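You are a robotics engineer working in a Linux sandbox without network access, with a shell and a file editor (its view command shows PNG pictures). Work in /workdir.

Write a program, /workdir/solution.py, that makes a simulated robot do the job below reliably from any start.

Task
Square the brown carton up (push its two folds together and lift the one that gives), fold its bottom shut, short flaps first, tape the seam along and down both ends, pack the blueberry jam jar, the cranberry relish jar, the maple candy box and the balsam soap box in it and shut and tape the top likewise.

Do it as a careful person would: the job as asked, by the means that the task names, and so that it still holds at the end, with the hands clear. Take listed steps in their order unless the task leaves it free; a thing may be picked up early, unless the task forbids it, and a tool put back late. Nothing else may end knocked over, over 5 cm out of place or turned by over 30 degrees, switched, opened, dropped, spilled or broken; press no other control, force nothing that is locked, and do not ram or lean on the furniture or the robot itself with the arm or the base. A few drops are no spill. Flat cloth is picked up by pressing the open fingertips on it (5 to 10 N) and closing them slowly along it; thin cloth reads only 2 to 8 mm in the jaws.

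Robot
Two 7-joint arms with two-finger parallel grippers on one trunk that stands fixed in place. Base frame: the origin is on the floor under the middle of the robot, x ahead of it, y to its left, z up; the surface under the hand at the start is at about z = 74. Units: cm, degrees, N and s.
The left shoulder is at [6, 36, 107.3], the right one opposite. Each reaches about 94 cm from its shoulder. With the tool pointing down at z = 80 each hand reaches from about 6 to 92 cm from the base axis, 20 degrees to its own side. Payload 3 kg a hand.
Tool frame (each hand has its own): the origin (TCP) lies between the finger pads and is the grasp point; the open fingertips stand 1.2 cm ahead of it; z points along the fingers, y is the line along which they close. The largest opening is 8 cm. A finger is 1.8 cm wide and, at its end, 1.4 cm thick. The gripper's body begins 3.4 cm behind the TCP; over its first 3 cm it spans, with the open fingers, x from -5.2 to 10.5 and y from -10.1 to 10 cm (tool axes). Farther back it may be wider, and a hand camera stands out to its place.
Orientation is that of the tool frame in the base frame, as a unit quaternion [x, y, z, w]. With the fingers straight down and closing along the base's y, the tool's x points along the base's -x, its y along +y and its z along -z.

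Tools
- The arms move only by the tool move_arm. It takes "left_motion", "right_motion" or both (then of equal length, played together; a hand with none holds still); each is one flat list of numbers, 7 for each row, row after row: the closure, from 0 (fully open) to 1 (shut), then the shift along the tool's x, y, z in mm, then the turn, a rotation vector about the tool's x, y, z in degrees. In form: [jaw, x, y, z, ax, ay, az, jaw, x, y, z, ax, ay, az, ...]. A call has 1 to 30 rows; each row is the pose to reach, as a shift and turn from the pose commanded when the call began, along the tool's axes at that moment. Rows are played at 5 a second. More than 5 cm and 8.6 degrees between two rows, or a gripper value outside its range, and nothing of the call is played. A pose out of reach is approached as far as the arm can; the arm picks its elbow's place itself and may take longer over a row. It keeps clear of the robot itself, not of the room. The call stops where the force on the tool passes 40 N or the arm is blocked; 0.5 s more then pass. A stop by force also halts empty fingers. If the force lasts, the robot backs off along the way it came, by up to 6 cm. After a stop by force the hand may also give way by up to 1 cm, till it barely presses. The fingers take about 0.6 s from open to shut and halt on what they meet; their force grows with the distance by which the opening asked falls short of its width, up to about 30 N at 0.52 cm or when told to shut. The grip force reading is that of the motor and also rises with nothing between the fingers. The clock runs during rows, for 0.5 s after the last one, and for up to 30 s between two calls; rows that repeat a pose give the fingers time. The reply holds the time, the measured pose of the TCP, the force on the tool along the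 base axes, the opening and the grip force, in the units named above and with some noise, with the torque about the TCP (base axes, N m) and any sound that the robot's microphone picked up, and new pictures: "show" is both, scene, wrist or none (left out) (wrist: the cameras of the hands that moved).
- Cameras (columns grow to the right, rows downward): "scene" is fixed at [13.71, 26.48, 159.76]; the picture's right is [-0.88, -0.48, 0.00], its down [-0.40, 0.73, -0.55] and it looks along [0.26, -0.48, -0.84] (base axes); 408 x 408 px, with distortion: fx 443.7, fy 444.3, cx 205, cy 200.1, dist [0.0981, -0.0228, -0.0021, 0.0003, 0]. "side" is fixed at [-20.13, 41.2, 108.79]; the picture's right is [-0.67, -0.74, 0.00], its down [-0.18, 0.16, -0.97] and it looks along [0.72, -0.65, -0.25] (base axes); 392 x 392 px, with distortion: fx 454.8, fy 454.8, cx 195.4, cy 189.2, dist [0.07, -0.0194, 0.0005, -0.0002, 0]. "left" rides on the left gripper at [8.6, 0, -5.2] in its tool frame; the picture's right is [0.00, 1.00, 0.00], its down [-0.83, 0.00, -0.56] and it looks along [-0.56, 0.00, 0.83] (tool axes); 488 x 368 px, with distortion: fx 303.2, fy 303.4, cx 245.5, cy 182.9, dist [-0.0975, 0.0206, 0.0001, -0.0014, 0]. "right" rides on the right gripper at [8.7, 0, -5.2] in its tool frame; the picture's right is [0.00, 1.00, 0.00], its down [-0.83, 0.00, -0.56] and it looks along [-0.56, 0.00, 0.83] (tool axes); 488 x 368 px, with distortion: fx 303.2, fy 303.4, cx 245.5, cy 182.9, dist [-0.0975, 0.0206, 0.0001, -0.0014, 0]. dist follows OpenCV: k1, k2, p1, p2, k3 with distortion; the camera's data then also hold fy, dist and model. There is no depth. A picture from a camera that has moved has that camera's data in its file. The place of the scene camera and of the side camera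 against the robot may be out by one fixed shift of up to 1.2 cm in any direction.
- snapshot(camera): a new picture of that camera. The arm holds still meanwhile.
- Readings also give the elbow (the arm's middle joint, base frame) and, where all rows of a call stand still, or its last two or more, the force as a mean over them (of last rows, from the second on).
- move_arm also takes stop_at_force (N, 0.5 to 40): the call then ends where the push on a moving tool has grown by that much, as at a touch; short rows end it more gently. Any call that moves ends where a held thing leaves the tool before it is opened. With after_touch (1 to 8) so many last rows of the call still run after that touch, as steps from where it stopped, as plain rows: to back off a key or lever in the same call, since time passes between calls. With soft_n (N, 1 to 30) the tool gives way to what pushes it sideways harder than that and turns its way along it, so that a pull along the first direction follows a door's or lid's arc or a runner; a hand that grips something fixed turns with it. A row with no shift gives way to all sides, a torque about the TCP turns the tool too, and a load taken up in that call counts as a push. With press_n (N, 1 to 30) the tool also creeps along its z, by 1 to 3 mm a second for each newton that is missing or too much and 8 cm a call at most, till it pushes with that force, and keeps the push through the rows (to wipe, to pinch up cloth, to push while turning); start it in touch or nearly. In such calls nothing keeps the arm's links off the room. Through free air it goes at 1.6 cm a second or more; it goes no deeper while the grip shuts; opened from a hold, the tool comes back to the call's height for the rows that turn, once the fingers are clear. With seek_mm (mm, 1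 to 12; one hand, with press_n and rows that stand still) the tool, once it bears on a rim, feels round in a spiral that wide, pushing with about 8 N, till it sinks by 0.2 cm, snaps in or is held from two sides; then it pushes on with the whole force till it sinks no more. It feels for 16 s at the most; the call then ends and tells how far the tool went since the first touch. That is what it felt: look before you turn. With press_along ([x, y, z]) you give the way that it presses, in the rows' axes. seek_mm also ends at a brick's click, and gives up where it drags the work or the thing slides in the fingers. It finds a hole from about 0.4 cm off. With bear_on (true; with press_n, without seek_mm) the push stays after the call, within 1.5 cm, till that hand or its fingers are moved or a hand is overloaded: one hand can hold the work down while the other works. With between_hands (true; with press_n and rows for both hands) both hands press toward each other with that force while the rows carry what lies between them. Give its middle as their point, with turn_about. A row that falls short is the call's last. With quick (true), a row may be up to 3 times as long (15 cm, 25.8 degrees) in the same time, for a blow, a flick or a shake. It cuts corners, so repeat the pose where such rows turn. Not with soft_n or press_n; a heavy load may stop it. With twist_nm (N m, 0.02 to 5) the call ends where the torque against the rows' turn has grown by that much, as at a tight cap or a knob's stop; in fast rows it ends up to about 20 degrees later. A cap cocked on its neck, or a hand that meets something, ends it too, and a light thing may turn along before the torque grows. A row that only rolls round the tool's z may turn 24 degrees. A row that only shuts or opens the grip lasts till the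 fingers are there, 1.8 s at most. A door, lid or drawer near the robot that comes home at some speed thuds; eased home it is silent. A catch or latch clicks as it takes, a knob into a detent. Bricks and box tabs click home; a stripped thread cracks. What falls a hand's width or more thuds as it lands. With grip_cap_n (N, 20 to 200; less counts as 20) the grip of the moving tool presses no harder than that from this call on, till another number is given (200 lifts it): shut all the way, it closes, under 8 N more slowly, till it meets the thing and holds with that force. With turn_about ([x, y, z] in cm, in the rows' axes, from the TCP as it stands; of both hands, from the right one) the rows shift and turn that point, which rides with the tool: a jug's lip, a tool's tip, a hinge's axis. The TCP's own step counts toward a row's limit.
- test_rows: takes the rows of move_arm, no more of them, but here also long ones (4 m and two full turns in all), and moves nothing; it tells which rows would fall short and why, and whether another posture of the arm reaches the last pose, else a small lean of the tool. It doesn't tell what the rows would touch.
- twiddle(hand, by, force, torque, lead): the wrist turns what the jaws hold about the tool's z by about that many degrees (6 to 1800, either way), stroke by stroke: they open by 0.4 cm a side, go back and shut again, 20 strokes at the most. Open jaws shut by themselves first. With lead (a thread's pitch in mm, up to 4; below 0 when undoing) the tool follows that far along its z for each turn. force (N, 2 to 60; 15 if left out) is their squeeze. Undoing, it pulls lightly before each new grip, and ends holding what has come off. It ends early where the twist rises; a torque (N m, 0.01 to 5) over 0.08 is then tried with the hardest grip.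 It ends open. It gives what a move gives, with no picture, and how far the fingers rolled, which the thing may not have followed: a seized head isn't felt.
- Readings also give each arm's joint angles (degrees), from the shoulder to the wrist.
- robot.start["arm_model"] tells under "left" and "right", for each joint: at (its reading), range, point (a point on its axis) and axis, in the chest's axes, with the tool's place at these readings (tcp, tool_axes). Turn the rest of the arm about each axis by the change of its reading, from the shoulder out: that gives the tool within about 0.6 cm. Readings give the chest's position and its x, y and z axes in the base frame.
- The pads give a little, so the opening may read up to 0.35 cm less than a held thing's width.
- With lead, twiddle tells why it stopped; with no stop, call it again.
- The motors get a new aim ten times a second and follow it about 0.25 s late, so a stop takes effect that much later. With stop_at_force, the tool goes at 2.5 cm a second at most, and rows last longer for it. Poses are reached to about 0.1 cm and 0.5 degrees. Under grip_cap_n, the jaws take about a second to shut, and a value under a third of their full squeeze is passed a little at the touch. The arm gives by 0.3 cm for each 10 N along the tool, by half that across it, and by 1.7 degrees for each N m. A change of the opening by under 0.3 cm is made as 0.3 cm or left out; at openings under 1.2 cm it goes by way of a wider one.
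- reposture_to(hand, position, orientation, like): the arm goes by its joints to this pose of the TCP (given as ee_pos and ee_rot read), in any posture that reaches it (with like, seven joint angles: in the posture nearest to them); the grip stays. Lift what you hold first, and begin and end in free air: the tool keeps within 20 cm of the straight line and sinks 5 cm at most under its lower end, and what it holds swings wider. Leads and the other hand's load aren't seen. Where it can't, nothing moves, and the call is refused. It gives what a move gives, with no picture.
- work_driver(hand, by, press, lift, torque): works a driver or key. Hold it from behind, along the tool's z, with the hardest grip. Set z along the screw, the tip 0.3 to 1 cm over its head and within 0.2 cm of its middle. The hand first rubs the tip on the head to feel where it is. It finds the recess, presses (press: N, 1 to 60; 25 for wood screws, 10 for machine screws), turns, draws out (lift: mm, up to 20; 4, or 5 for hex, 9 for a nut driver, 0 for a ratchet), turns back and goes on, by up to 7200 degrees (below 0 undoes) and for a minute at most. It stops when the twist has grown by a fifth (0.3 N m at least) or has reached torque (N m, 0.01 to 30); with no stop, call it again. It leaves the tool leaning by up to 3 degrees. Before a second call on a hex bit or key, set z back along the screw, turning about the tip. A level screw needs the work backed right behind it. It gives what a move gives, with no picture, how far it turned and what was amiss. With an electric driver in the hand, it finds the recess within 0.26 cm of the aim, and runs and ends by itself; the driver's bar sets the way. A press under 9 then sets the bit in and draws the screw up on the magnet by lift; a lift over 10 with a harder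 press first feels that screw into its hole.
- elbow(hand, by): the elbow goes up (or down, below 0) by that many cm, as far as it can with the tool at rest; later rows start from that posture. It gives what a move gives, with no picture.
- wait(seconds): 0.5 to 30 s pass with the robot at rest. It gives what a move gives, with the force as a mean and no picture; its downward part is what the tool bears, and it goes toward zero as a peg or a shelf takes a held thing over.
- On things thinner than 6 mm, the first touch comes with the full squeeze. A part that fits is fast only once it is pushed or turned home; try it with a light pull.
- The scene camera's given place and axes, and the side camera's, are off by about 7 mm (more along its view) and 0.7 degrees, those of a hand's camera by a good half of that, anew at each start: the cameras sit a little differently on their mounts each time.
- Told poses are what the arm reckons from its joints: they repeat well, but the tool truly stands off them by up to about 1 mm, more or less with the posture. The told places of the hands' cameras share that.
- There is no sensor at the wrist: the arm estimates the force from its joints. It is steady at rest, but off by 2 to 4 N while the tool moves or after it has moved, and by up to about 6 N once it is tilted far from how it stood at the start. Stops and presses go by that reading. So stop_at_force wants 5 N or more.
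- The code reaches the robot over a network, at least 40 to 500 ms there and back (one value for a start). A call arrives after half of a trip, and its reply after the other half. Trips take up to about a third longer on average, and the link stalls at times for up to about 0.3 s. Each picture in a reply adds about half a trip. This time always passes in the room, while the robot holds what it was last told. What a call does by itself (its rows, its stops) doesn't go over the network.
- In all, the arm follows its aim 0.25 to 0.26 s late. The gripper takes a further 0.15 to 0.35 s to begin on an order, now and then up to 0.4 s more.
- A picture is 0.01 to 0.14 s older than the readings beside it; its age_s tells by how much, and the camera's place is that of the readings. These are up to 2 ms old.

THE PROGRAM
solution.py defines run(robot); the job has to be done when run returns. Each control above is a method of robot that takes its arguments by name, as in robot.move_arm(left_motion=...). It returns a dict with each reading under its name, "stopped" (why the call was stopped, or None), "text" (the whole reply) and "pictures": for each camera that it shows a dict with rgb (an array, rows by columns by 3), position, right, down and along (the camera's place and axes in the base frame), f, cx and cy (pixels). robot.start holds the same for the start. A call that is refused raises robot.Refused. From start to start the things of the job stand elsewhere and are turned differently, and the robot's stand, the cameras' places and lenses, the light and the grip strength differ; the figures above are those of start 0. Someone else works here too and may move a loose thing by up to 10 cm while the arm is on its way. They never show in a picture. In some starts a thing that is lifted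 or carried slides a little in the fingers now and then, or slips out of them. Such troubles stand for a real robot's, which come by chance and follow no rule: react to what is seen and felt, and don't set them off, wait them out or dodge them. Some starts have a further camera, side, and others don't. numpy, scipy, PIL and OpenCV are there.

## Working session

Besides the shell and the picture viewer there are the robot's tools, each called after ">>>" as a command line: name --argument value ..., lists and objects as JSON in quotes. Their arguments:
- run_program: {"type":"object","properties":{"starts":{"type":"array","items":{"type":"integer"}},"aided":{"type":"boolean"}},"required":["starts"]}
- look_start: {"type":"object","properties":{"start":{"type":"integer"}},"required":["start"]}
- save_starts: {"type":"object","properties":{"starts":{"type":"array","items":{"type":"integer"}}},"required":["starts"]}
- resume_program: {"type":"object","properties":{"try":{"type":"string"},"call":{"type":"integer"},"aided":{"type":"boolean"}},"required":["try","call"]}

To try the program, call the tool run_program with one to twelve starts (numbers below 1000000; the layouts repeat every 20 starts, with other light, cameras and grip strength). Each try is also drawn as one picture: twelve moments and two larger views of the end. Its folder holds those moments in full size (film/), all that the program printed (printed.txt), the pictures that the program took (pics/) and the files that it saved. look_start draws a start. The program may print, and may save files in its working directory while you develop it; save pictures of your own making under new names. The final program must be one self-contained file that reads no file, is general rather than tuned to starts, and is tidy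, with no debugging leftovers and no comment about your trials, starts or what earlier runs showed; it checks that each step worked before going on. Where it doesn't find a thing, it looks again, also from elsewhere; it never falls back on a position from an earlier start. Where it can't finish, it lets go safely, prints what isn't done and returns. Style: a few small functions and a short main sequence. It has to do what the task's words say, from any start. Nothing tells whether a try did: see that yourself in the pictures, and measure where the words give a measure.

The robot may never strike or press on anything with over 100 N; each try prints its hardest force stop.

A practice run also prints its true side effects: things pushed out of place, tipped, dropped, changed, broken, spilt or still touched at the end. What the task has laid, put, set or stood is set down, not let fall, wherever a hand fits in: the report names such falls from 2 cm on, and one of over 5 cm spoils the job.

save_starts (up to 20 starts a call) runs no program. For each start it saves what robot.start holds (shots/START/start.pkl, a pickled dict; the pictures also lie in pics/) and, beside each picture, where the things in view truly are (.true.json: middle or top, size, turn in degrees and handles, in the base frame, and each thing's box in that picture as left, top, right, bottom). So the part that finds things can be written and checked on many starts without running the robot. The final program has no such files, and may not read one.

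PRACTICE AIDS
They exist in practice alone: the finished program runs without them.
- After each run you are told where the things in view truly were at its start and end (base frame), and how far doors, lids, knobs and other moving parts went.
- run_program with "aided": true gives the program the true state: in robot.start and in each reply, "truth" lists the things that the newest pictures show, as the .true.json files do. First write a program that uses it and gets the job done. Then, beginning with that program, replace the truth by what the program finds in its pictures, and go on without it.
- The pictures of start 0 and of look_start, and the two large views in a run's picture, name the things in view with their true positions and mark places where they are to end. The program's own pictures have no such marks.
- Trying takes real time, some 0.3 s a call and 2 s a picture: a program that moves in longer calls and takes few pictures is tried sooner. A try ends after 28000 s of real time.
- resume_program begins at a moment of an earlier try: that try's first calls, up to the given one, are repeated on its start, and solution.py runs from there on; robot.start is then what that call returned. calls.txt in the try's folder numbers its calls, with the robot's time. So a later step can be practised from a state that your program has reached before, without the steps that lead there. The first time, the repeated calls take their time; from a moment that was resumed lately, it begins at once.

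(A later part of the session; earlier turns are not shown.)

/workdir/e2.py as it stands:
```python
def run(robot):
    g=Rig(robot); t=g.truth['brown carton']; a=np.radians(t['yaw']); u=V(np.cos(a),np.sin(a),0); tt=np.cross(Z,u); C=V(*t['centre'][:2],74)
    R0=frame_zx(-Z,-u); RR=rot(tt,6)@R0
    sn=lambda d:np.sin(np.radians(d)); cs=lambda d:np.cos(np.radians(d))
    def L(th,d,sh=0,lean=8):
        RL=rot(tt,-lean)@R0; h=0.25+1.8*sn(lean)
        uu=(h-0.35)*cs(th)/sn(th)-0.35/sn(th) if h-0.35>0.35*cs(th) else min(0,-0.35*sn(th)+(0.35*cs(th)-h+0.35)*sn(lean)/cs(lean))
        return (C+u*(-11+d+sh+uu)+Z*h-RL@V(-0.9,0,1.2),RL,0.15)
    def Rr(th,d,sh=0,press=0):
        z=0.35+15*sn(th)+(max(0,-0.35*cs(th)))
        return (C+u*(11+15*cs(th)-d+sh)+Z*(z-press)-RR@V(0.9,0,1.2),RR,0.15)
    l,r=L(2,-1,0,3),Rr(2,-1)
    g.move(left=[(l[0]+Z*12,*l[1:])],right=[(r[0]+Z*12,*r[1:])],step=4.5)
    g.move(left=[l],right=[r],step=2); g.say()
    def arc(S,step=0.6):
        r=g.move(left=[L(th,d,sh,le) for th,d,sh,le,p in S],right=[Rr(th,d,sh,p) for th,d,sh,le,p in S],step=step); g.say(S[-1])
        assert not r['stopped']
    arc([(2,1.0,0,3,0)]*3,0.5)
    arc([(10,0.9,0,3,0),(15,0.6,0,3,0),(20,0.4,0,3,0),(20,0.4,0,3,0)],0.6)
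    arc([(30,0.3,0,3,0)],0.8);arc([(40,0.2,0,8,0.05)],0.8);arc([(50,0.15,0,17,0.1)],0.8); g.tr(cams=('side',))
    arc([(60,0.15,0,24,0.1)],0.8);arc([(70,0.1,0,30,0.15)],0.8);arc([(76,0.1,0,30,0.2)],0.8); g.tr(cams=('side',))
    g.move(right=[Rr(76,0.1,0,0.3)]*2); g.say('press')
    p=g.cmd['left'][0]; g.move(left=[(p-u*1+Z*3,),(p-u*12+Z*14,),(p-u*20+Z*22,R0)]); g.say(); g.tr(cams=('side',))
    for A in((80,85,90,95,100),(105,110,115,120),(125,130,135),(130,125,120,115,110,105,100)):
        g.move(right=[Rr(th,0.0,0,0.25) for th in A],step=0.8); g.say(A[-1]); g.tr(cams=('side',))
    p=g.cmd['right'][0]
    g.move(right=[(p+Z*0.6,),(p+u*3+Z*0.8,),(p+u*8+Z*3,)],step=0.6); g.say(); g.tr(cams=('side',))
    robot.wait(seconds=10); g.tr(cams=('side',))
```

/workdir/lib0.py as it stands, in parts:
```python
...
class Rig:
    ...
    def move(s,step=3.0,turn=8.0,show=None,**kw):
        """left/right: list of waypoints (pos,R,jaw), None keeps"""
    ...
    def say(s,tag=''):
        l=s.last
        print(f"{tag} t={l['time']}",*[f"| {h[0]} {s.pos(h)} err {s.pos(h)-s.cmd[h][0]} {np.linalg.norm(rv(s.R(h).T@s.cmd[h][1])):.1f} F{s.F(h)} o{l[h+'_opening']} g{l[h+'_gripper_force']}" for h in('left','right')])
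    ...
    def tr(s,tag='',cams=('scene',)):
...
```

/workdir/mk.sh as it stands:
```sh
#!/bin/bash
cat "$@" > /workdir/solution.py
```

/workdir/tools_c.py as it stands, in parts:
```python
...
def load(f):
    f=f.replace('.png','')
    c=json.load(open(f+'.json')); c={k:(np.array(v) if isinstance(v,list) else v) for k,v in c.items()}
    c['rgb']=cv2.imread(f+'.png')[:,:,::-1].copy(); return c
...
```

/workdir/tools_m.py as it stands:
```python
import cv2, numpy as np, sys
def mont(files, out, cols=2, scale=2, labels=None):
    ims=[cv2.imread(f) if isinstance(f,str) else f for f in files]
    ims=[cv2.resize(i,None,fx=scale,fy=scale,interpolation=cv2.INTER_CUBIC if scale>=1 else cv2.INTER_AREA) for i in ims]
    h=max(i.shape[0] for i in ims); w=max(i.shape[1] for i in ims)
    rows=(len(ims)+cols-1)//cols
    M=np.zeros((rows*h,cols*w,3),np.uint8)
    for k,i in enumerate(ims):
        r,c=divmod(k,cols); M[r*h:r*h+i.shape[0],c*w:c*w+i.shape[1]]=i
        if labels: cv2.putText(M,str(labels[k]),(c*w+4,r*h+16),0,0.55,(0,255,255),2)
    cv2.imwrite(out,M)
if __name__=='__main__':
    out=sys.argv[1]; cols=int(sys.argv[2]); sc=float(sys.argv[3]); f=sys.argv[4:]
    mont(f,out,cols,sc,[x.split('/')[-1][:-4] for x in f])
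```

>>> run_program --starts '[14]' --aided true

```text
start 14: the program ran to its end; ended at 54 s after 27 calls; force stops 0; side effects: none; picture: runs/012_start14/film.png
truly, at the start (base frame, cm): brown carton middle [47.6, -17.6, 74.2], turned -94.0 degrees; blueberry jam jar middle [63.4, 6.1, 76.8], turned 159.0 degrees; brown carton inside top [42.7, -17.3, 81.8], turned -94.0 degrees; cranberry relish jar middle [64.2, 14.7, 76.8], turned -90.0 degrees; maple candy box middle [42.0, 3.3, 75.5], turned -137.0 degrees; balsam soap box middle [44.9, 17.2, 75.5], turned -153.0 degrees; brown carton back wall middle [46.5, -32.6, 75.1], turned to 178.0 degrees (shut 90.0, open 0.0); brown carton back bottom flap middle [37.1, -31.9, 75.1], turned to 0.0 degrees (shut 90.0, open 0.0); brown carton right wall middle [46.2, -36.1, 74.4], turned to 2.0 degrees (shut 90.0, open 0.0); brown carton back top flap middle [55.8, -33.3, 75.1], turned to 0.0 degrees (shut 90.0, open 0.0); brown carton right bottom flap middle [37.2, -35.4, 74.4], turned to -0.0 degrees (shut 90.0, open 0.0); brown carton left wall middle [47.9, -14.1, 74.8], turned to 2.0 degrees (shut 90.0, open 0.0); brown carton front bottom flap middle [38.3, -16.9, 74.2], turned to 0.0 degrees (shut 90.0, open 0.0); brown carton left bottom flap middle [38.9, -13.4, 74.8], turned to 0.0 degrees (shut 90.0, open 0.0); brown carton right top flap middle [55.2, -36.8, 74.4], turned to -0.0 degrees (shut 90.0, open 0.0); brown carton front top flap middle [57.0, -18.3, 74.2], turned to 0.0 degrees (shut 90.0, open 0.0)
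truly, at the end (base frame, cm): brown carton middle [48.7, -8.5, 76.1], turned -94.0 degrees; blueberry jam jar middle [63.4, 6.1, 76.8], turned 159.0 degrees; brown carton inside top [43.7, -9.5, 83.6], turned -94.0 degrees; cranberry relish jar middle [64.2, 14.7, 76.8], turned -90.0 degrees; maple candy box middle [42.0, 3.3, 75.5], turned -137.0 degrees; balsam soap box middle [44.9, 17.2, 75.5], turned -153.0 degrees; brown carton back wall middle [47.7, -23.2, 79.8], turned to 157.3 degrees (shut 90.0, open 0.0); brown carton right wall middle [47.4, -26.7, 75.8], turned to 22.7 degrees (shut 90.0, open 0.0); brown carton back bottom flap middle [38.3, -22.5, 79.8], turned to 0.1 degrees (shut 90.0, open 0.0); brown carton back top flap middle [57.0, -23.9, 79.8], turned to -0.0 degrees (shut 90.0, open 0.0); brown carton right bottom flap middle [38.5, -26.1, 75.8], turned to -0.1 degrees (shut 90.0, open 0.0); brown carton right top flap middle [56.4, -27.4, 75.9], turned to 0.3 degrees (shut 90.0, open 0.0); brown carton left wall middle [49.0, -5.0, 80.0], turned to 22.7 degrees (shut 90.0, open 0.0); red tape gun middle [53.3, -55.5, 76.9], turned 24.0 degrees; brown carton left bottom flap middle [40.0, -4.4, 80.0], turned to 0.1 degrees (shut 90.0, open 0.0); brown carton left top flap middle [58.0, -5.7, 80.0], turned to -0.0 degrees (shut 90.0, open 0.0)
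truly, parts that move: brown carton back wall turns from 90 (shut) to 0 (open) degrees: 178 at the start, 101.6 to 178 on the way, 157.3 at the end; brown carton back bottom flap turns from 90 (shut) to 0 (open) degrees: 0 at the start, 0 to 0.1 on the way, 0.1 at the end; brown carton right wall turns from 90 (shut) to 0 (open) degrees: 2 at the start, 2 to 78.4 on the way, 22.7 at the end; brown carton back top flap turns from 90 (shut) to 0 (open) degrees: 0 at the start, 0 to 0 on the way, -0 at the end; brown carton right bottom flap turns from 90 (shut) to 0 (open) degrees: -0 at the start, -0.1 to -0 on the way, -0.1 at the end; brown carton left wall turns from 90 (shut) to 0 (open) degrees: 2 at the start, 2 to 78.4 on the way, 22.7 at the end; brown carton front bottom flap turns from 90 (shut) to 0 (open) degrees: 0 at the start, 0 to 0.3 on the way, 0.3 at the end; brown carton left bottom flap turns from 90 (shut) to 0 (open) degrees: 0 at the start, 0 to 0.1 on the way, 0.1 at the end
g0.0
(76, 0.1, 0, 30, 0.2) t=20.0 | l [48.47 -5.17 75.72] err [ 0.    0.02 -0.02] 0.1 F[-1.5  0.7 -0.7] o6.91 g0.1 | r [ 46.56 -33.21  89.99] err [ 0.04 -0.1   0.19] 0.1 F[-0.8 -5.6  3.2] o6.91 g0.1
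 babo=0 bato=0 bawa=102 frbo=0 lebo=0 leto=0 lewa=78 ribo=-0 rito=-0 riwa=78 ([47.6, -17.6, 74.7], -94.0, 3) ([42.6, -17.6, 82.4], -94.0)
press t=21.6 | l [48.47 -5.17 75.74] err [0.   0.02 0.  ] 0.1 F[-1.7  1.1 -0.6] o6.91 g0.1 | r [ 46.65 -33.2   89.99] err [ 0.13 -0.09  0.29] 0.1 F[-0.5 -5.7  5.5] o6.91 g0.1
 t=24.8 | l [49.8  14.76 97.74] err [-0.06 -0.    0.  ] 0.1 F[ 0.7 -0.9  0.7] o6.91 g0.1 | r [ 46.48 -33.1   89.71] err [-0.04  0.01  0.01] 0.2 F[ 0.5 -2.2 -1.5] o6.91 g0.0
 babo=0 bato=-0 bawa=157 lebo=0 leto=-0 lewa=23 ribo=-0 rito=0 riwa=23 ([48.7, -8.5, 76.1], -94.0, 10) ([43.7, -9.5, 83.6], -94.0)
100 t=28.0 | l [49.82 14.78 97.77] err [-0.04  0.02  0.03] 0.1 F[-0.6 -1.3 -0.4] o6.91 g0.1 | r [ 46.87 -26.94  90.01] err [-0.07  0.05 -0.02] 0.2 F[ 0.1 -0.9 -1.5] o6.91 g0.0
 babo=0 bato=-0 bawa=157 frbo=0 frto=0 lebo=0 lewa=23 ribo=-0 rito=0 riwa=23 ([48.7, -8.5, 76.1], -94.0, 10) ([43.7, -9.5, 83.6], -94.0)
120 t=30.8 | l [49.83 14.77 97.76] err [-0.03  0.01  0.02] 0.1 F[-0.5 -0.9 -0.3] o6.91 g0.1 | r [ 47.22 -22.07  88.32] err [-0.06  0.04 -0.04] 0.2 F[-1.3  0.  -1.6] o6.91 g0.0
 babo=0 bato=-0 bawa=157 frbo=0 frto=0 lebo=0 lewa=23 ribo=-0 rito=0 riwa=23 ([48.7, -8.5, 76.1], -94.0, 10) ([43.7, -9.5, 83.6], -94.0)
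135 t=33.2 | l [49.82 14.78 97.77] err [-0.04  0.02  0.03] 0.1 F[-1.2  0.7  0.4] o6.91 g0.0 | r [ 47.46 -19.    86.05] err [-0.04  0.01 -0.  ] 0.2 F[-0.3 -1.  -1.4] o6.91 g0.1
 babo=0 bato=-0 bawa=157 frbo=0 frto=0 lebo=0 lewa=23 ribo=-0 rito=0 riwa=23 ([48.7, -8.5, 76.1], -94.0, 10) ([43.7, -9.5, 83.6], -94.0)
100 t=37.3 | l [49.84 14.78 97.76] err [-0.02  0.02  0.02] 0.1 F[-1.7  0.3 -0.2] o6.91 g0.1 | r [ 46.97 -26.97  90.06] err [0.03 0.02 0.03] 0.1 F[ 0.1 -0.6 -0.8] o6.91 g0.0
 babo=0 bato=-0 bawa=157 frbo=0 frto=0 lebo=0 lewa=23 ribo=-0 rito=0 riwa=23 ([48.7, -8.5, 76.1], -94.0, 10) ([43.7, -9.5, 83.6], -94.0)
 t=41.9 | l [49.83 14.78 97.77] err [-0.03  0.02  0.03] 0.1 F[-2.  -1.3 -0.9] o6.91 g0.0 | r [ 46.32 -34.88  93.04] err [-0.07  0.09  0.01] 0.2 F[-0.7 -1.  -1.2] o6.91 g0.1
 babo=0 bato=-0 bawa=157 lebo=0 leto=-0 lewa=23 ribo=-0 rito=0 riwa=23 ([48.7, -8.5, 76.1], -94.0, 10) ([43.7, -9.5, 83.6], -94.0)
 babo=0 bato=-0 bawa=157 lebo=0 leto=-0 lewa=23 ribo=-0 rito=0 riwa=23 ([48.7, -8.5, 76.1], -94.0, 10) ([43.7, -9.5, 83.6], -94.0)
```

```bash
cd /workdir
python3 - <<'EOF'
s=open('/workdir/e2.py').read()
i=s.index("    arc([(30,0.3,0,3,0)]")
s=s[:i]+'''    arc([(30,0.3,0,3,0),(40,0.2,0,8,0.05),(50,0.15,0,17,0.1),(60,0.15,0,24,0.1),(70,0.1,0,30,0.15),(76,0.1,0,30,0.15)],0.8)
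    arc([(82,0.1,0,30,0.15)],0.8); g.tr(cams=('side',))
    arc([(88,0.1,0,30,0.15)],0.8); g.tr(cams=('side',))
    g.move(right=[Rr(88,0.1,0,0.55)]*2); g.say('press')
    p=g.cmd['left'][0]; g.move(left=[(p-u*1+Z*3,),(p-u*12+Z*14,),(p-u*20+Z*22,R0)]); g.say(); g.tr(cams=('side',))
    def back(A0):
        g.move(right=[Rr(th,0.0,0,0.3) for th in range(A0,60,-5)],step=0.8); g.say('back'); g.tr(cams=('side',))
    for A in((90,95,100),(105,110,115,120),(125,130,135),(140,145),(140,135,130),(125,120),(115,110),(105,100),(95,90)):
        g.move(right=[Rr(th,0.0,0,0.5) for th in A],step=0.8); g.say(A[-1]); g.tr(cams=('side',))
    p=g.cmd['right'][0]
    g.move(right=[(p+Z*0.3,),(p+u*3+Z*1.0,),(p+u*8+Z*3,)],step=0.6); g.say(); g.tr(cams=('side',))
    robot.wait(seconds=10); g.tr(cams=('side',))
'''
open('/workdir/e2.py','w').write(s)
EOF
./mk.sh lib0.py e2.py
```

```text
(no output)
```

>>> run_program --starts '[14]' --aided true

```text
start 14: the program ran to its end; ended at 59 s after 34 calls; force stops 1, the hardest at 54 N; side effects: none; picture: runs/013_start14/film.png
truly, at the start (base frame, cm): brown carton middle [47.6, -17.6, 74.2], turned -94.0 degrees; blueberry jam jar middle [63.4, 6.1, 76.8], turned 159.0 degrees; brown carton inside top [42.7, -17.3, 81.8], turned -94.0 degrees; cranberry relish jar middle [64.2, 14.7, 76.8], turned -90.0 degrees; maple candy box middle [42.0, 3.3, 75.5], turned -137.0 degrees; balsam soap box middle [44.9, 17.2, 75.5], turned -153.0 degrees; brown carton back wall middle [46.5, -32.6, 75.1], turned to 178.0 degrees (shut 90.0, open 0.0); brown carton back bottom flap middle [37.1, -31.9, 75.1], turned to 0.0 degrees (shut 90.0, open 0.0); brown carton right wall middle [46.2, -36.1, 74.4],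 turned to 2.0 degrees (shut 90.0, open 0.0); brown carton back top flap middle [55.8, -33.3, 75.1], turned to 0.0 degrees (shut 90.0, open 0.0); brown carton right bottom flap middle [37.2, -35.4, 74.4], turned to -0.0 degrees (shut 90.0, open 0.0); brown carton left wall middle [47.9, -14.1, 74.8], turned to 2.0 degrees (shut 90.0, open 0.0); brown carton front bottom flap middle [38.3, -16.9, 74.2], turned to 0.0 degrees (shut 90.0, open 0.0); brown carton left bottom flap middle [38.9, -13.4, 74.8], turned to 0.0 degrees (shut 90.0, open 0.0); brown carton right top flap middle [55.2, -36.8, 74.4], turned to -0.0 degrees (shut 90.0, open 0.0); brown carton front top flap middle [57.0, -18.3, 74.2], turned to 0.0 degrees (shut 90.0, open 0.0)
truly, at the end (base frame, cm): brown carton middle [46.9, -18.7, 74.2], turned -94.0 degrees; blueberry jam jar middle [63.4, 6.1, 76.8], turned 159.0 degrees; brown carton inside top [41.9, -18.3, 81.8], turned -94.0 degrees; cranberry relish jar middle [64.2, 14.7, 76.8], turned -90.0 degrees; maple candy box middle [42.0, 3.3, 75.5], turned -137.0 degrees; balsam soap box middle [44.9, 17.2, 75.5], turned -153.0 degrees; brown carton right wall middle [46.1, -29.9, 81.9], turned to 89.5 degrees (shut 90.0, open 0.0); brown carton right top flap middle [55.1, -30.6, 81.8], turned to 0.0 degrees (shut 90.0, open 0.0); brown carton right bottom flap middle [37.1, -29.3, 81.8], turned to 0.0 degrees (shut 90.0, open 0.0); brown carton back wall middle [46.9, -18.8, 89.5], turned to 90.5 degrees (shut 90.0, open 0.0); brown carton back top flap middle [56.2, -19.5, 89.5], turned to 0.0 degrees (shut 90.0, open 0.0); brown carton back bottom flap middle [37.5, -18.1, 89.5], turned to 0.0 degrees (shut 90.0, open 0.0); red tape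 gun middle [53.3, -55.5, 76.9], turned 24.0 degrees; brown carton left wall middle [47.7, -7.6, 81.9], turned to 89.5 degrees (shut 90.0, open 0.0); brown carton front top flap middle [56.3, -19.4, 74.2], turned to 0.0 degrees (shut 90.0, open 0.0); brown carton front bottom flap middle [37.5, -18.0, 74.2], turned to 0.2 degrees (shut 90.0, open 0.0)
truly, parts that move: brown carton back wall turns from 90 (shut) to 0 (open) degrees: 178 at the start, 45 to 178 on the way, 90.5 at the end; brown carton back bottom flap turns from 90 (shut) to 0 (open) degrees: 0 at the start, 0 to 0 on the way, 0 at the end; brown carton right wall turns from 90 (shut) to 0 (open) degrees: 2 at the start, 2 to 135 on the way, 89.5 at the end; brown carton back top flap turns from 90 (shut) to 0 (open) degrees: 0 at the start, 0 to 0 on the way, 0 at the end; brown carton right bottom flap turns from 90 (shut) to 0 (open) degrees: -0 at the start, -0 to -0 on the way, 0 at the end; brown carton left wall turns from 90 (shut) to 0 (open) degrees: 2 at the start, 2 to 135 on the way, 89.5 at the end; brown carton front bottom flap turns from 90 (shut) to 0 (open) degrees: 0 at the start, 0 to 0.2 on the way, 0.2 at the end; brown carton left bottom flap turns from 90 (shut) to 0 (open) degrees: 0 at the start, 0 to 0 on the way, 0 at the end
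) ([42.5, -17.3, 81.8], -94.0)
STOP stopped in row 4 (right hand): the force on the tool passed its limit at 54 N (the readings are from after the stop); the commanded pose is now the measured one []
145 t=32.5 | l [49.86 14.96 97.69] err [-0.01  0.04 -0.05] 0.4 F[-1.9  1.5 -0.2] o6.91 g0.0 | r [ 48.15 -18.22  86.36] err [0. 0. 0.] 0.0 F[1.3 0.  0.7] o6.69 g0.0
 babo=0 bato=0 bawa=45 frbo=0 frto=0 leto=0 lewa=135 ribo=-0 rito=-0 riwa=135 ([47.6, -16.8, 74.2], -94.0, 0) ([42.6, -16.4, 81.8], -94.0)
130 t=35.1 | l [49.85 14.93 97.69] err [-0.02  0.01 -0.05] 0.4 F[-2.4  0.3 -0.7] o6.91 g0.1 | r [ 47.36 -19.99  86.55] err [-0.07 -0.02 -0.11] 0.2 F[ 0.2 -1.7 -0.5] o6.69 g0.1
 babo=0 bato=0 bawa=46 frbo=0 frto=0 leto=0 lewa=134 ribo=0 rito=-0 riwa=134 ([46.9, -18.4, 74.2], -94.0, 0) ([41.9, -18.0, 81.8], -94.0)
120 t=37.1 | l [49.84 14.93 97.7 ] err [-0.03  0.01 -0.04] 0.4 F[-2.2  0.6 -0.4] o6.91 g0.0 | r [ 47.25 -22.16  88.05] err [-0.03 -0.05 -0.06] 0.2 F[-0.3 -0.2  0.4] o6.69 g0.0
 babo=0 bato=0 bawa=55 frbo=0 frto=0 leto=0 lewa=125 ribo=0 rito=-0 riwa=125 ([46.9, -18.6, 74.2], -94.0, 0) ([42.0, -18.2, 81.8], -94.0)
110 t=39.1 | l [49.84 14.94 97.7 ] err [-0.03  0.02 -0.04] 0.4 F[-2.1  0.9 -0.7] o6.91 g0.2 | r [ 47.03 -24.43  89.25] err [-0.09  0.04  0.09] 0.2 F[-1.7  1.6  4.8] o6.71 g0.1
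 babo=0 bato=0 bawa=65 frbo=0 frto=0 leto=-0 lewa=115 ribo=0 rito=-0 riwa=115 ([46.9, -18.6, 74.2], -94.0, 0) ([41.9, -18.3, 81.9], -94.0)
100 t=41.0 | l [49.83 14.94 97.7 ] err [-0.04  0.02 -0.04] 0.4 F[-2.2  0.9 -0.8] o6.91 g0.0 | r [ 46.87 -26.96  90.07] err [-0.07  0.03  0.29] 0.1 F[-4.1  1.5  9.9] o6.71 g0.1
 babo=0 bato=0 bawa=75 frbo=0 frto=0 leto=-0 lewa=105 ribo=0 rito=0 riwa=105 ([46.9, -18.7, 74.2], -94.0, 0) ([41.9, -18.3, 81.9], -94.0)
90 t=43.0 | l [49.82 14.94 97.71] err [-0.05  0.02 -0.03] 0.4 F[-2.2  0.9 -0.8] o6.91 g0.1 | r [ 46.71 -29.59  90.43] err [-0.05  0.    0.48] 0.2 F[-3.   0.8 12.5] o6.71 g0.1
 babo=0 bato=0 bawa=85 frbo=0 frto=0 leto=-0 lewa=95 ribo=0 rito=0 riwa=95 ([46.9, -18.7, 74.2], -94.0, 0) ([42.0, -18.3, 81.8], -94.0)
 t=47.4 | l [49.85 14.93 97.69] err [-0.02  0.01 -0.05] 0.4 F[-1.8  0.3 -0.6] o6.91 g0.0 | r [ 46.1  -37.62  92.9 ] err [-0.1  -0.05 -0.05] 0.2 F[-0.2 -1.6 -0.7] o6.71 g0.0
 babo=0 bato=0 bawa=90 frbo=0 frto=0 lewa=90 ribo=0 rito=0 riwa=90 ([46.9, -18.7, 74.2], -94.0, 0) ([41.9, -18.3, 81.8], -94.0)
 babo=0 bato=0 bawa=90 frbo=0 frto=0 lewa=90 ribo=0 rito=0 riwa=90 ([46.9, -18.7, 74.2], -94.0, 0) ([41.9, -18.3, 81.8], -94.0)
```

```bash
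cd /workdir && cat runs/013_start14/printed.txt | cut -c1-200 | head -20
```

```text
 t=5.6 | l [48.53 -4.69 75.52] err [ 0.03 -0.02  0.02] 0.1 F[-2.2 -1.4  1.1] o6.91 g0.0 | r [ 45.58 -45.51  75.97] err [-0.07  0.03 -0.  ] 0.3 F[-2.3  0.8  0.3] o6.71 g0.1
(2, 1.0, 0, 3, 0) t=7.6 | l [48.6  -5.65 75.43] err [ 0.24  1.02 -0.07] 1.0 F[ 0.9 23.4  3.8] o6.93 g1.0 | r [ 45.82 -44.41  76.15] err [ 0.03 -0.86  0.18] 0.9 F[ -1.6 -25.3  -1.1] o6.71 g0.1
(20, 0.4, 0, 3, 0) t=10.5 | l [48.48 -5.61 75.4 ] err [ 0.07  0.35 -0.1 ] 0.6 F[0.3 9.5 0.7] o6.93 g0.9 | r [ 45.85 -43.54  80.69] err [ 0.04 -0.29  0.11] 0.4 F[-1.4 -8.9  0.5] o6.71 g0.1
(76, 0.1, 0, 30, 0.15) t=15.7 | l [48.48 -5.18 75.7 ] err [ 0.01  0.01 -0.04] 0.2 F[-1.9  0.8 -0.5] o6.91 g0.2 | r [ 46.58 -33.2   90.  ] err [ 0.06 -0.09  0.15] 0.2 F[ 0.9 -3.   1.5] o6.71 g0.1
(82, 0.1, 0, 30, 0.15) t=16.9 | l [48.49 -5.08 75.77] err [0.02 0.03 0.03] 0.3 F[-0.6  3.8  0. ] o6.91 g0.1 | r [ 46.69 -31.71  90.31] err [ 0.07 -0.14  0.16] 0.2 F[ 0.3 -4.8  3.4] o6.71 g0.1
 babo=0 bato=0 bawa=96 frbo=0 lebo=0 leto=0 lewa=84 ribo=-0 rito=-0 riwa=84 ([47.6, -17.6, 74.7], -94.0, 3) ([42.6, -17.6, 82.4], -94.0)
(88, 0.1, 0, 30, 0.15) t=18.5 | l [48.48 -4.88 75.72] err [ 0.    0.15 -0.02] 0.6 F[-0.8  5.6 -0.2] o6.91 g0.1 | r [ 46.74 -30.11  90.49] err [ 0.01 -0.1   0.2 ] 0.3 F[-1.7 -3.8  3.1] o6.71 g0.0
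 babo=0 bato=0 bawa=86 frbo=0 lebo=0 leto=0 lewa=94 ribo=-0 rito=-0 riwa=94 ([47.5, -18.5, 74.7], -94.0, 3) ([42.5, -18.5, 82.3], -94.0)
press t=20.1 | l [48.47 -4.88 75.73] err [-0.01  0.15 -0.01] 0.6 F[-0.8  5.4 -0.2] o6.91 g0.0 | r [ 46.86 -30.11  90.5 ] err [ 0.13 -0.1   0.61] 0.2 F[-2.  -3.9 11. ] o6.71 g0.0
 t=23.3 | l [49.77 14.93 97.66] err [-0.1   0.01 -0.08] 0.4 F[-1.  -0.3 -1. ] o6.91 g0.0 | r [ 46.9  -30.05  90.46] err [ 0.17 -0.04  0.57] 0.2 F[-0.4 -0.9 10.2] o6.71 g0.0
 babo=0 bato=0 bawa=88 frbo=0 frto=0 leto=0 lewa=92 ribo=-0 rito=-0 riwa=92 ([47.5, -18.5, 74.2], -94.0, 0) ([42.5, -18.1, 81.8], -94.0)
100 t=25.4 | l [49.84 14.93 97.7 ] err [-0.03  0.01 -0.04] 0.4 F[-1.2 -0.2 -0.9] o6.91 g0.1 | r [ 47.1  -27.    90.17] err [ 0.16 -0.01  0.39] 0.3 F[ 2.3 -2.5  6.1] o6.71 g0.1
 babo=0 bato=0 bawa=76 frbo=0 frto=0 leto=0 lewa=104 ribo=-0 rito=-0 riwa=104 ([47.5, -18.5, 74.2], -94.0, 0) ([42.5, -18.1, 81.9], -94.0)
120 t=28.2 | l [49.84 14.93 97.7 ] err [-0.03  0.01 -0.04] 0.4 F[-1.1 -0.6 -0.7] o6.91 g0.1 | r [ 47.25 -22.08  88.19] err [-0.03  0.03  0.08] 0.2 F[ 0.1 -1.3  0.7] o6.69 g0.1
 babo=0 bato=0 bawa=56 frbo=0 frto=0 leto=0 lewa=124 ribo=-0 rito=-0 riwa=124 ([47.4, -18.4, 74.2], -94.0, 0) ([42.5, -18.0, 81.8], -94.0)
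135 t=30.6 | l [49.82 14.92 97.71] err [-0.05 -0.   -0.03] 0.4 F[-0.2 -0.8 -1.1] o6.91 g0.0 | r [ 47.6  -19.12  86.35] err [ 0.1  -0.11  0.55] 0.2 F[-1.4 -6.3 11.7] o6.71 g0.0
 babo=0 bato=0 bawa=45 frbo=0 frto=0 leto=0 lewa=135 ribo=-0 rito=-0 riwa=135 ([47.5, -17.7, 74.2], -94.0, 0) ([42.5, -17.3, 81.8], -94.0)
STOP stopped in row 4 (right hand): the force on the tool passed its limit at 54 N (the readings are from after the stop); the commanded pose is now the measured one []
145 t=32.5 | l [49.86 14.96 97.69] err [-0.01  0.04 -0.05] 0.4 F[-1.9  1.5 -0.2] o6.91 g0.0 | r [ 48.15 -18.22  86.36] err [0. 0. 0.] 0.0 F[1.3 0.  0.7] o6.69 g0.0
 babo=0 bato=0 bawa=45 frbo=0 frto=0 leto=0 lewa=135 ribo=-0 rito=-0 riwa=135 ([47.6, -16.8, 74.2], -94.0, 0) ([42.6, -16.4, 81.8], -94.0)
```

```bash
cd /workdir
ls tmp pics | head -80; ls runs; cat runs/013_start14/calls.txt | tail -12 | cut -c1-150
```

```text
pics:

tmp:
a.png
b.png
c.png
d.png
002_start5
003_start18
004_start14
005_start14
006_start14
007_start14
008_start0
009_start14
010_start14
011_start14
012_start14
013_start14
23 37.1 s move_arm
24 37.4 s snapshot
25 39.1 s move_arm
26 39.3 s snapshot
27 41.0 s move_arm
28 41.3 s snapshot
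29 43.0 s move_arm
30 43.3 s snapshot
31 47.4 s move_arm
32 47.7 s snapshot
33 58.6 s wait
34 58.9 s snapshot
```

```bash
cd /workdir && ls runs/002_start5/pics runs/003_start18/pics runs/004_start14/pics | grep png | tr '\n' ' '; python3 tools_m.py tmp/a.png 3 1 runs/002_start5/pics/00[1-9]*.png; python3 - <<'EOF'
import pickle
s=pickle.load(open('/workdir/shots/14/start.pkl','rb'))
print(s.keys()); import pprint; pprint.pprint(s['arm_model'],width=200,compact=True)
EOF
```

```text
000_left.png 000_right.png 000_scene.png 000_side.png 000_left.png 000_right.png 000_scene.png 000_side.png 001_right.png 002_right.png 003_right.png 005_right.png 006_right.png 008_right.png 009_right.png 011_right.png 012_right.png 014_right.png 016_right.png 017_right.png 000_left.png 000_right.png 000_scene.png 000_side.png 002_left.png 002_right.png 002_scene.png 003_side.png 009_scene.png 010_side.png 012_side.png 014_side.png 017_side.png 019_side.png 021_side.png 024_side.png 027_side.png 029_scene.png 030_side.png 033_scene.png 034_side.png dict_keys(['stopped', 'text', 'time', 'left_ee_pos', 'left_ee_rot', 'left_contact_force', 'left_wrist_torque', 'left_opening', 'left_gripper_force', 'left_joint angles', 'left_elbow', 'right_ee_pos', 'right_ee_rot', 'right_contact_force', 'right_wrist_torque', 'right_opening', 'right_gripper_force', 'right_joint angles', 'right_elbow', 'chest position', 'chest axes', 'pictures', 'arm_model'])
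{'left': {'at': [11.2, 4.5, 4.92, 114.87, -0.44, 60.64, 16.33],
          'axis': [[0.0, 0.0, -1.0], [0.1942, 0.981, 0.0], [-0.0769, 0.0152, -0.9969], [0.2773, 0.9608, -0.0067], [-0.8366, 0.2449, 0.4901], [0.2809, 0.9597, 0.0], [-0.0002, 0.0001, 1.0]],
          'point': [[6.0, 36.0, 0.0], [6.0, 36.0, 0.0], [8.43, 35.52, 31.5], [16.33, 33.23, 30.86], [52.35, 22.76, 19.23], [52.35, 22.76, 19.23], [60.8, 20.28, 8.53]],
          'range': [[-164.0, 164.0], [-99.0, 99.0], [-164.0, 164.0], [6.0, 174.0], [-164.0, 164.0], [-33.0, 179.0], [-209.0, 119.0]],
          'slides': [False, False, False, False, False, False, False],
          'tcp': [60.8, 20.28, -1.47],
          'tool_axes': [[-1.0, -0.0003, -0.0002], [-0.0003, 1.0, -0.0001], [0.0002, -0.0001, -1.0]]},
 'right': {'at': [6.17, -27.03, 6.18, 145.07, 3.18, 61.9, 10.22],
           'axis': [[0.0, 0.0, 1.0], [-0.1076, 0.9942, 0.0], [-0.4519, -0.0489, 0.8907], [-0.2023, 0.9781, -0.0489], [0.868, 0.1559, -0.4715], [-0.1768, 0.9843, 0.0], [-0.0005, -0.0001, -1.0]],
           'point': [[6.0, -36.0, 0.0], [6.0, -36.0, 0.0], [-8.28, -37.54, 28.15], [-1.11, -35.88, 31.88], [35.96, -28.75, 21.03], [35.96, -28.75, 21.03], [44.62, -27.2, 10.33]],
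           'range': [[-164.0, 164.0], [-99.0, 99.0], [-164.0, 164.0], [6.0, 174.0], [-164.0, 164.0], [-33.0, 179.0], [-209.0, 119.0]],
           'slides': [False, False, False, False, False, False, False],
           'tcp': [44.61, -27.2, 0.33],
           'tool_axes': [[-1.0, 0.0006, 0.0005], [0.0006, 1.0, -0.0001], [-0.0005, -0.0001, -1.0]]}}[ WARN:0@0.011] global loadsave.cpp:275 findDecoder imread_('runs/002_start5/pics/00[1-9]*.png'): can't open/read file: check file path/integrity
Traceback (most recent call last):
  File "/workdir/tools_m.py", line 14, in <module>
    mont(f,out,cols,sc,[x.split('/')[-1][:-4] for x in f])
    ~~~~^^^^^^^^^^^^^^^^^^^^^^^^^^^^^^^^^^^^^^^^^^^^^^^^^^
  File "/workdir/tools_m.py", line 4, in mont
    ims=[cv2.resize(i,None,fx=scale,fy=scale,interpolation=cv2.INTER_CUBIC if scale>=1 else cv2.INTER_AREA) for i in ims]
         ~~~~~~~~~~^^^^^^^^^^^^^^^^^^^^^^^^^^^^^^^^^^^^^^^^^^^^^^^^^^^^^^^^^^^^^^^^^^^^^^^^^^^^^^^^^^^^^^^^
cv2.error: OpenCV(4.12.0) /io/opencv/modules/imgproc/src/resize.cpp:4208: error: (-215:Assertion failed) !ssize.empty() in function 'resize'
```

View /workdir/tmp/a.png

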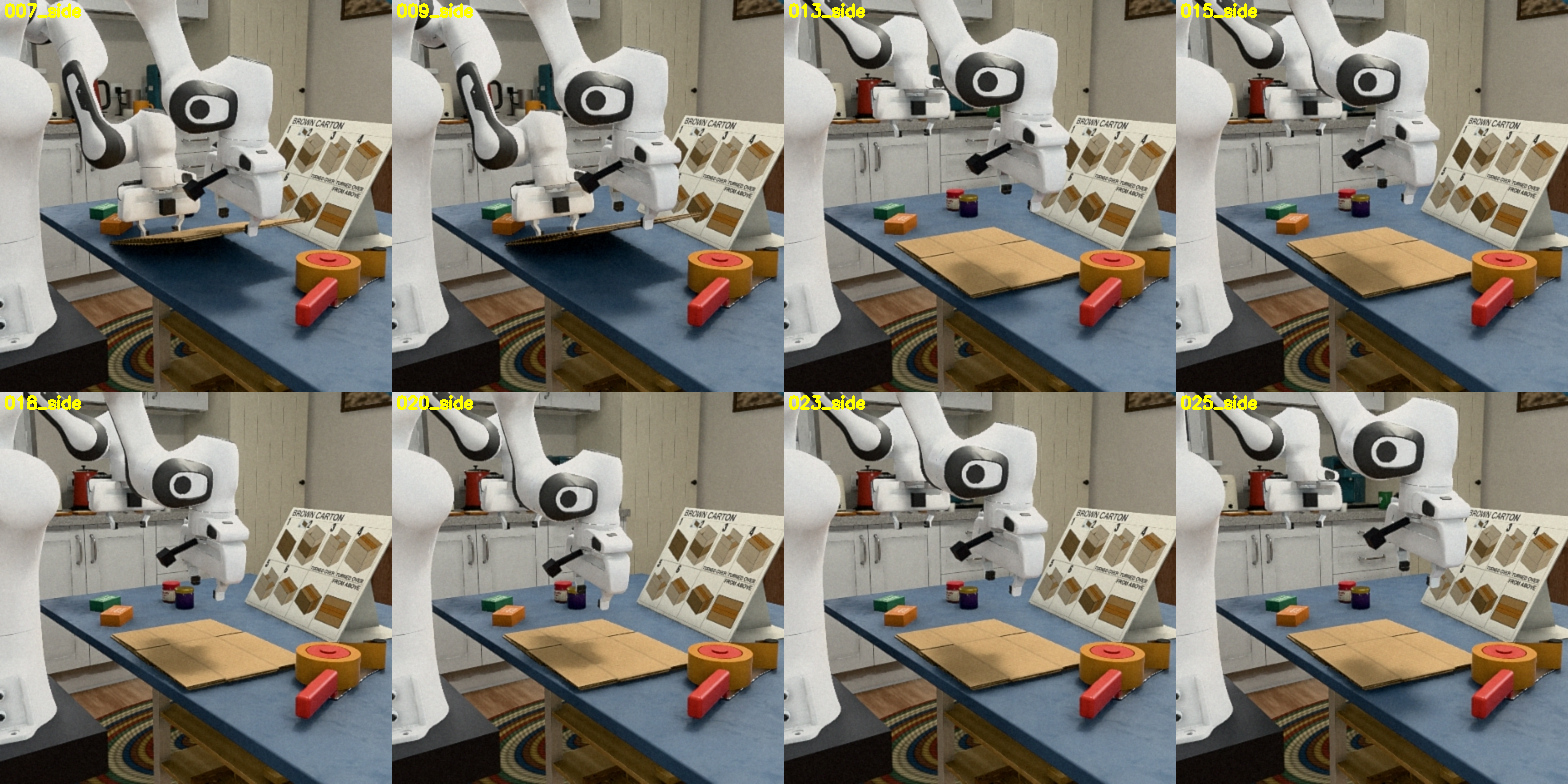

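```bash
cd /workdir && python3 tools_m.py tmp/a.png 3 1 runs/003_start18/pics/0{01,02,03,05,06,08,09,11,12,14,16,17}_right.png
```

```text
(no output)
```

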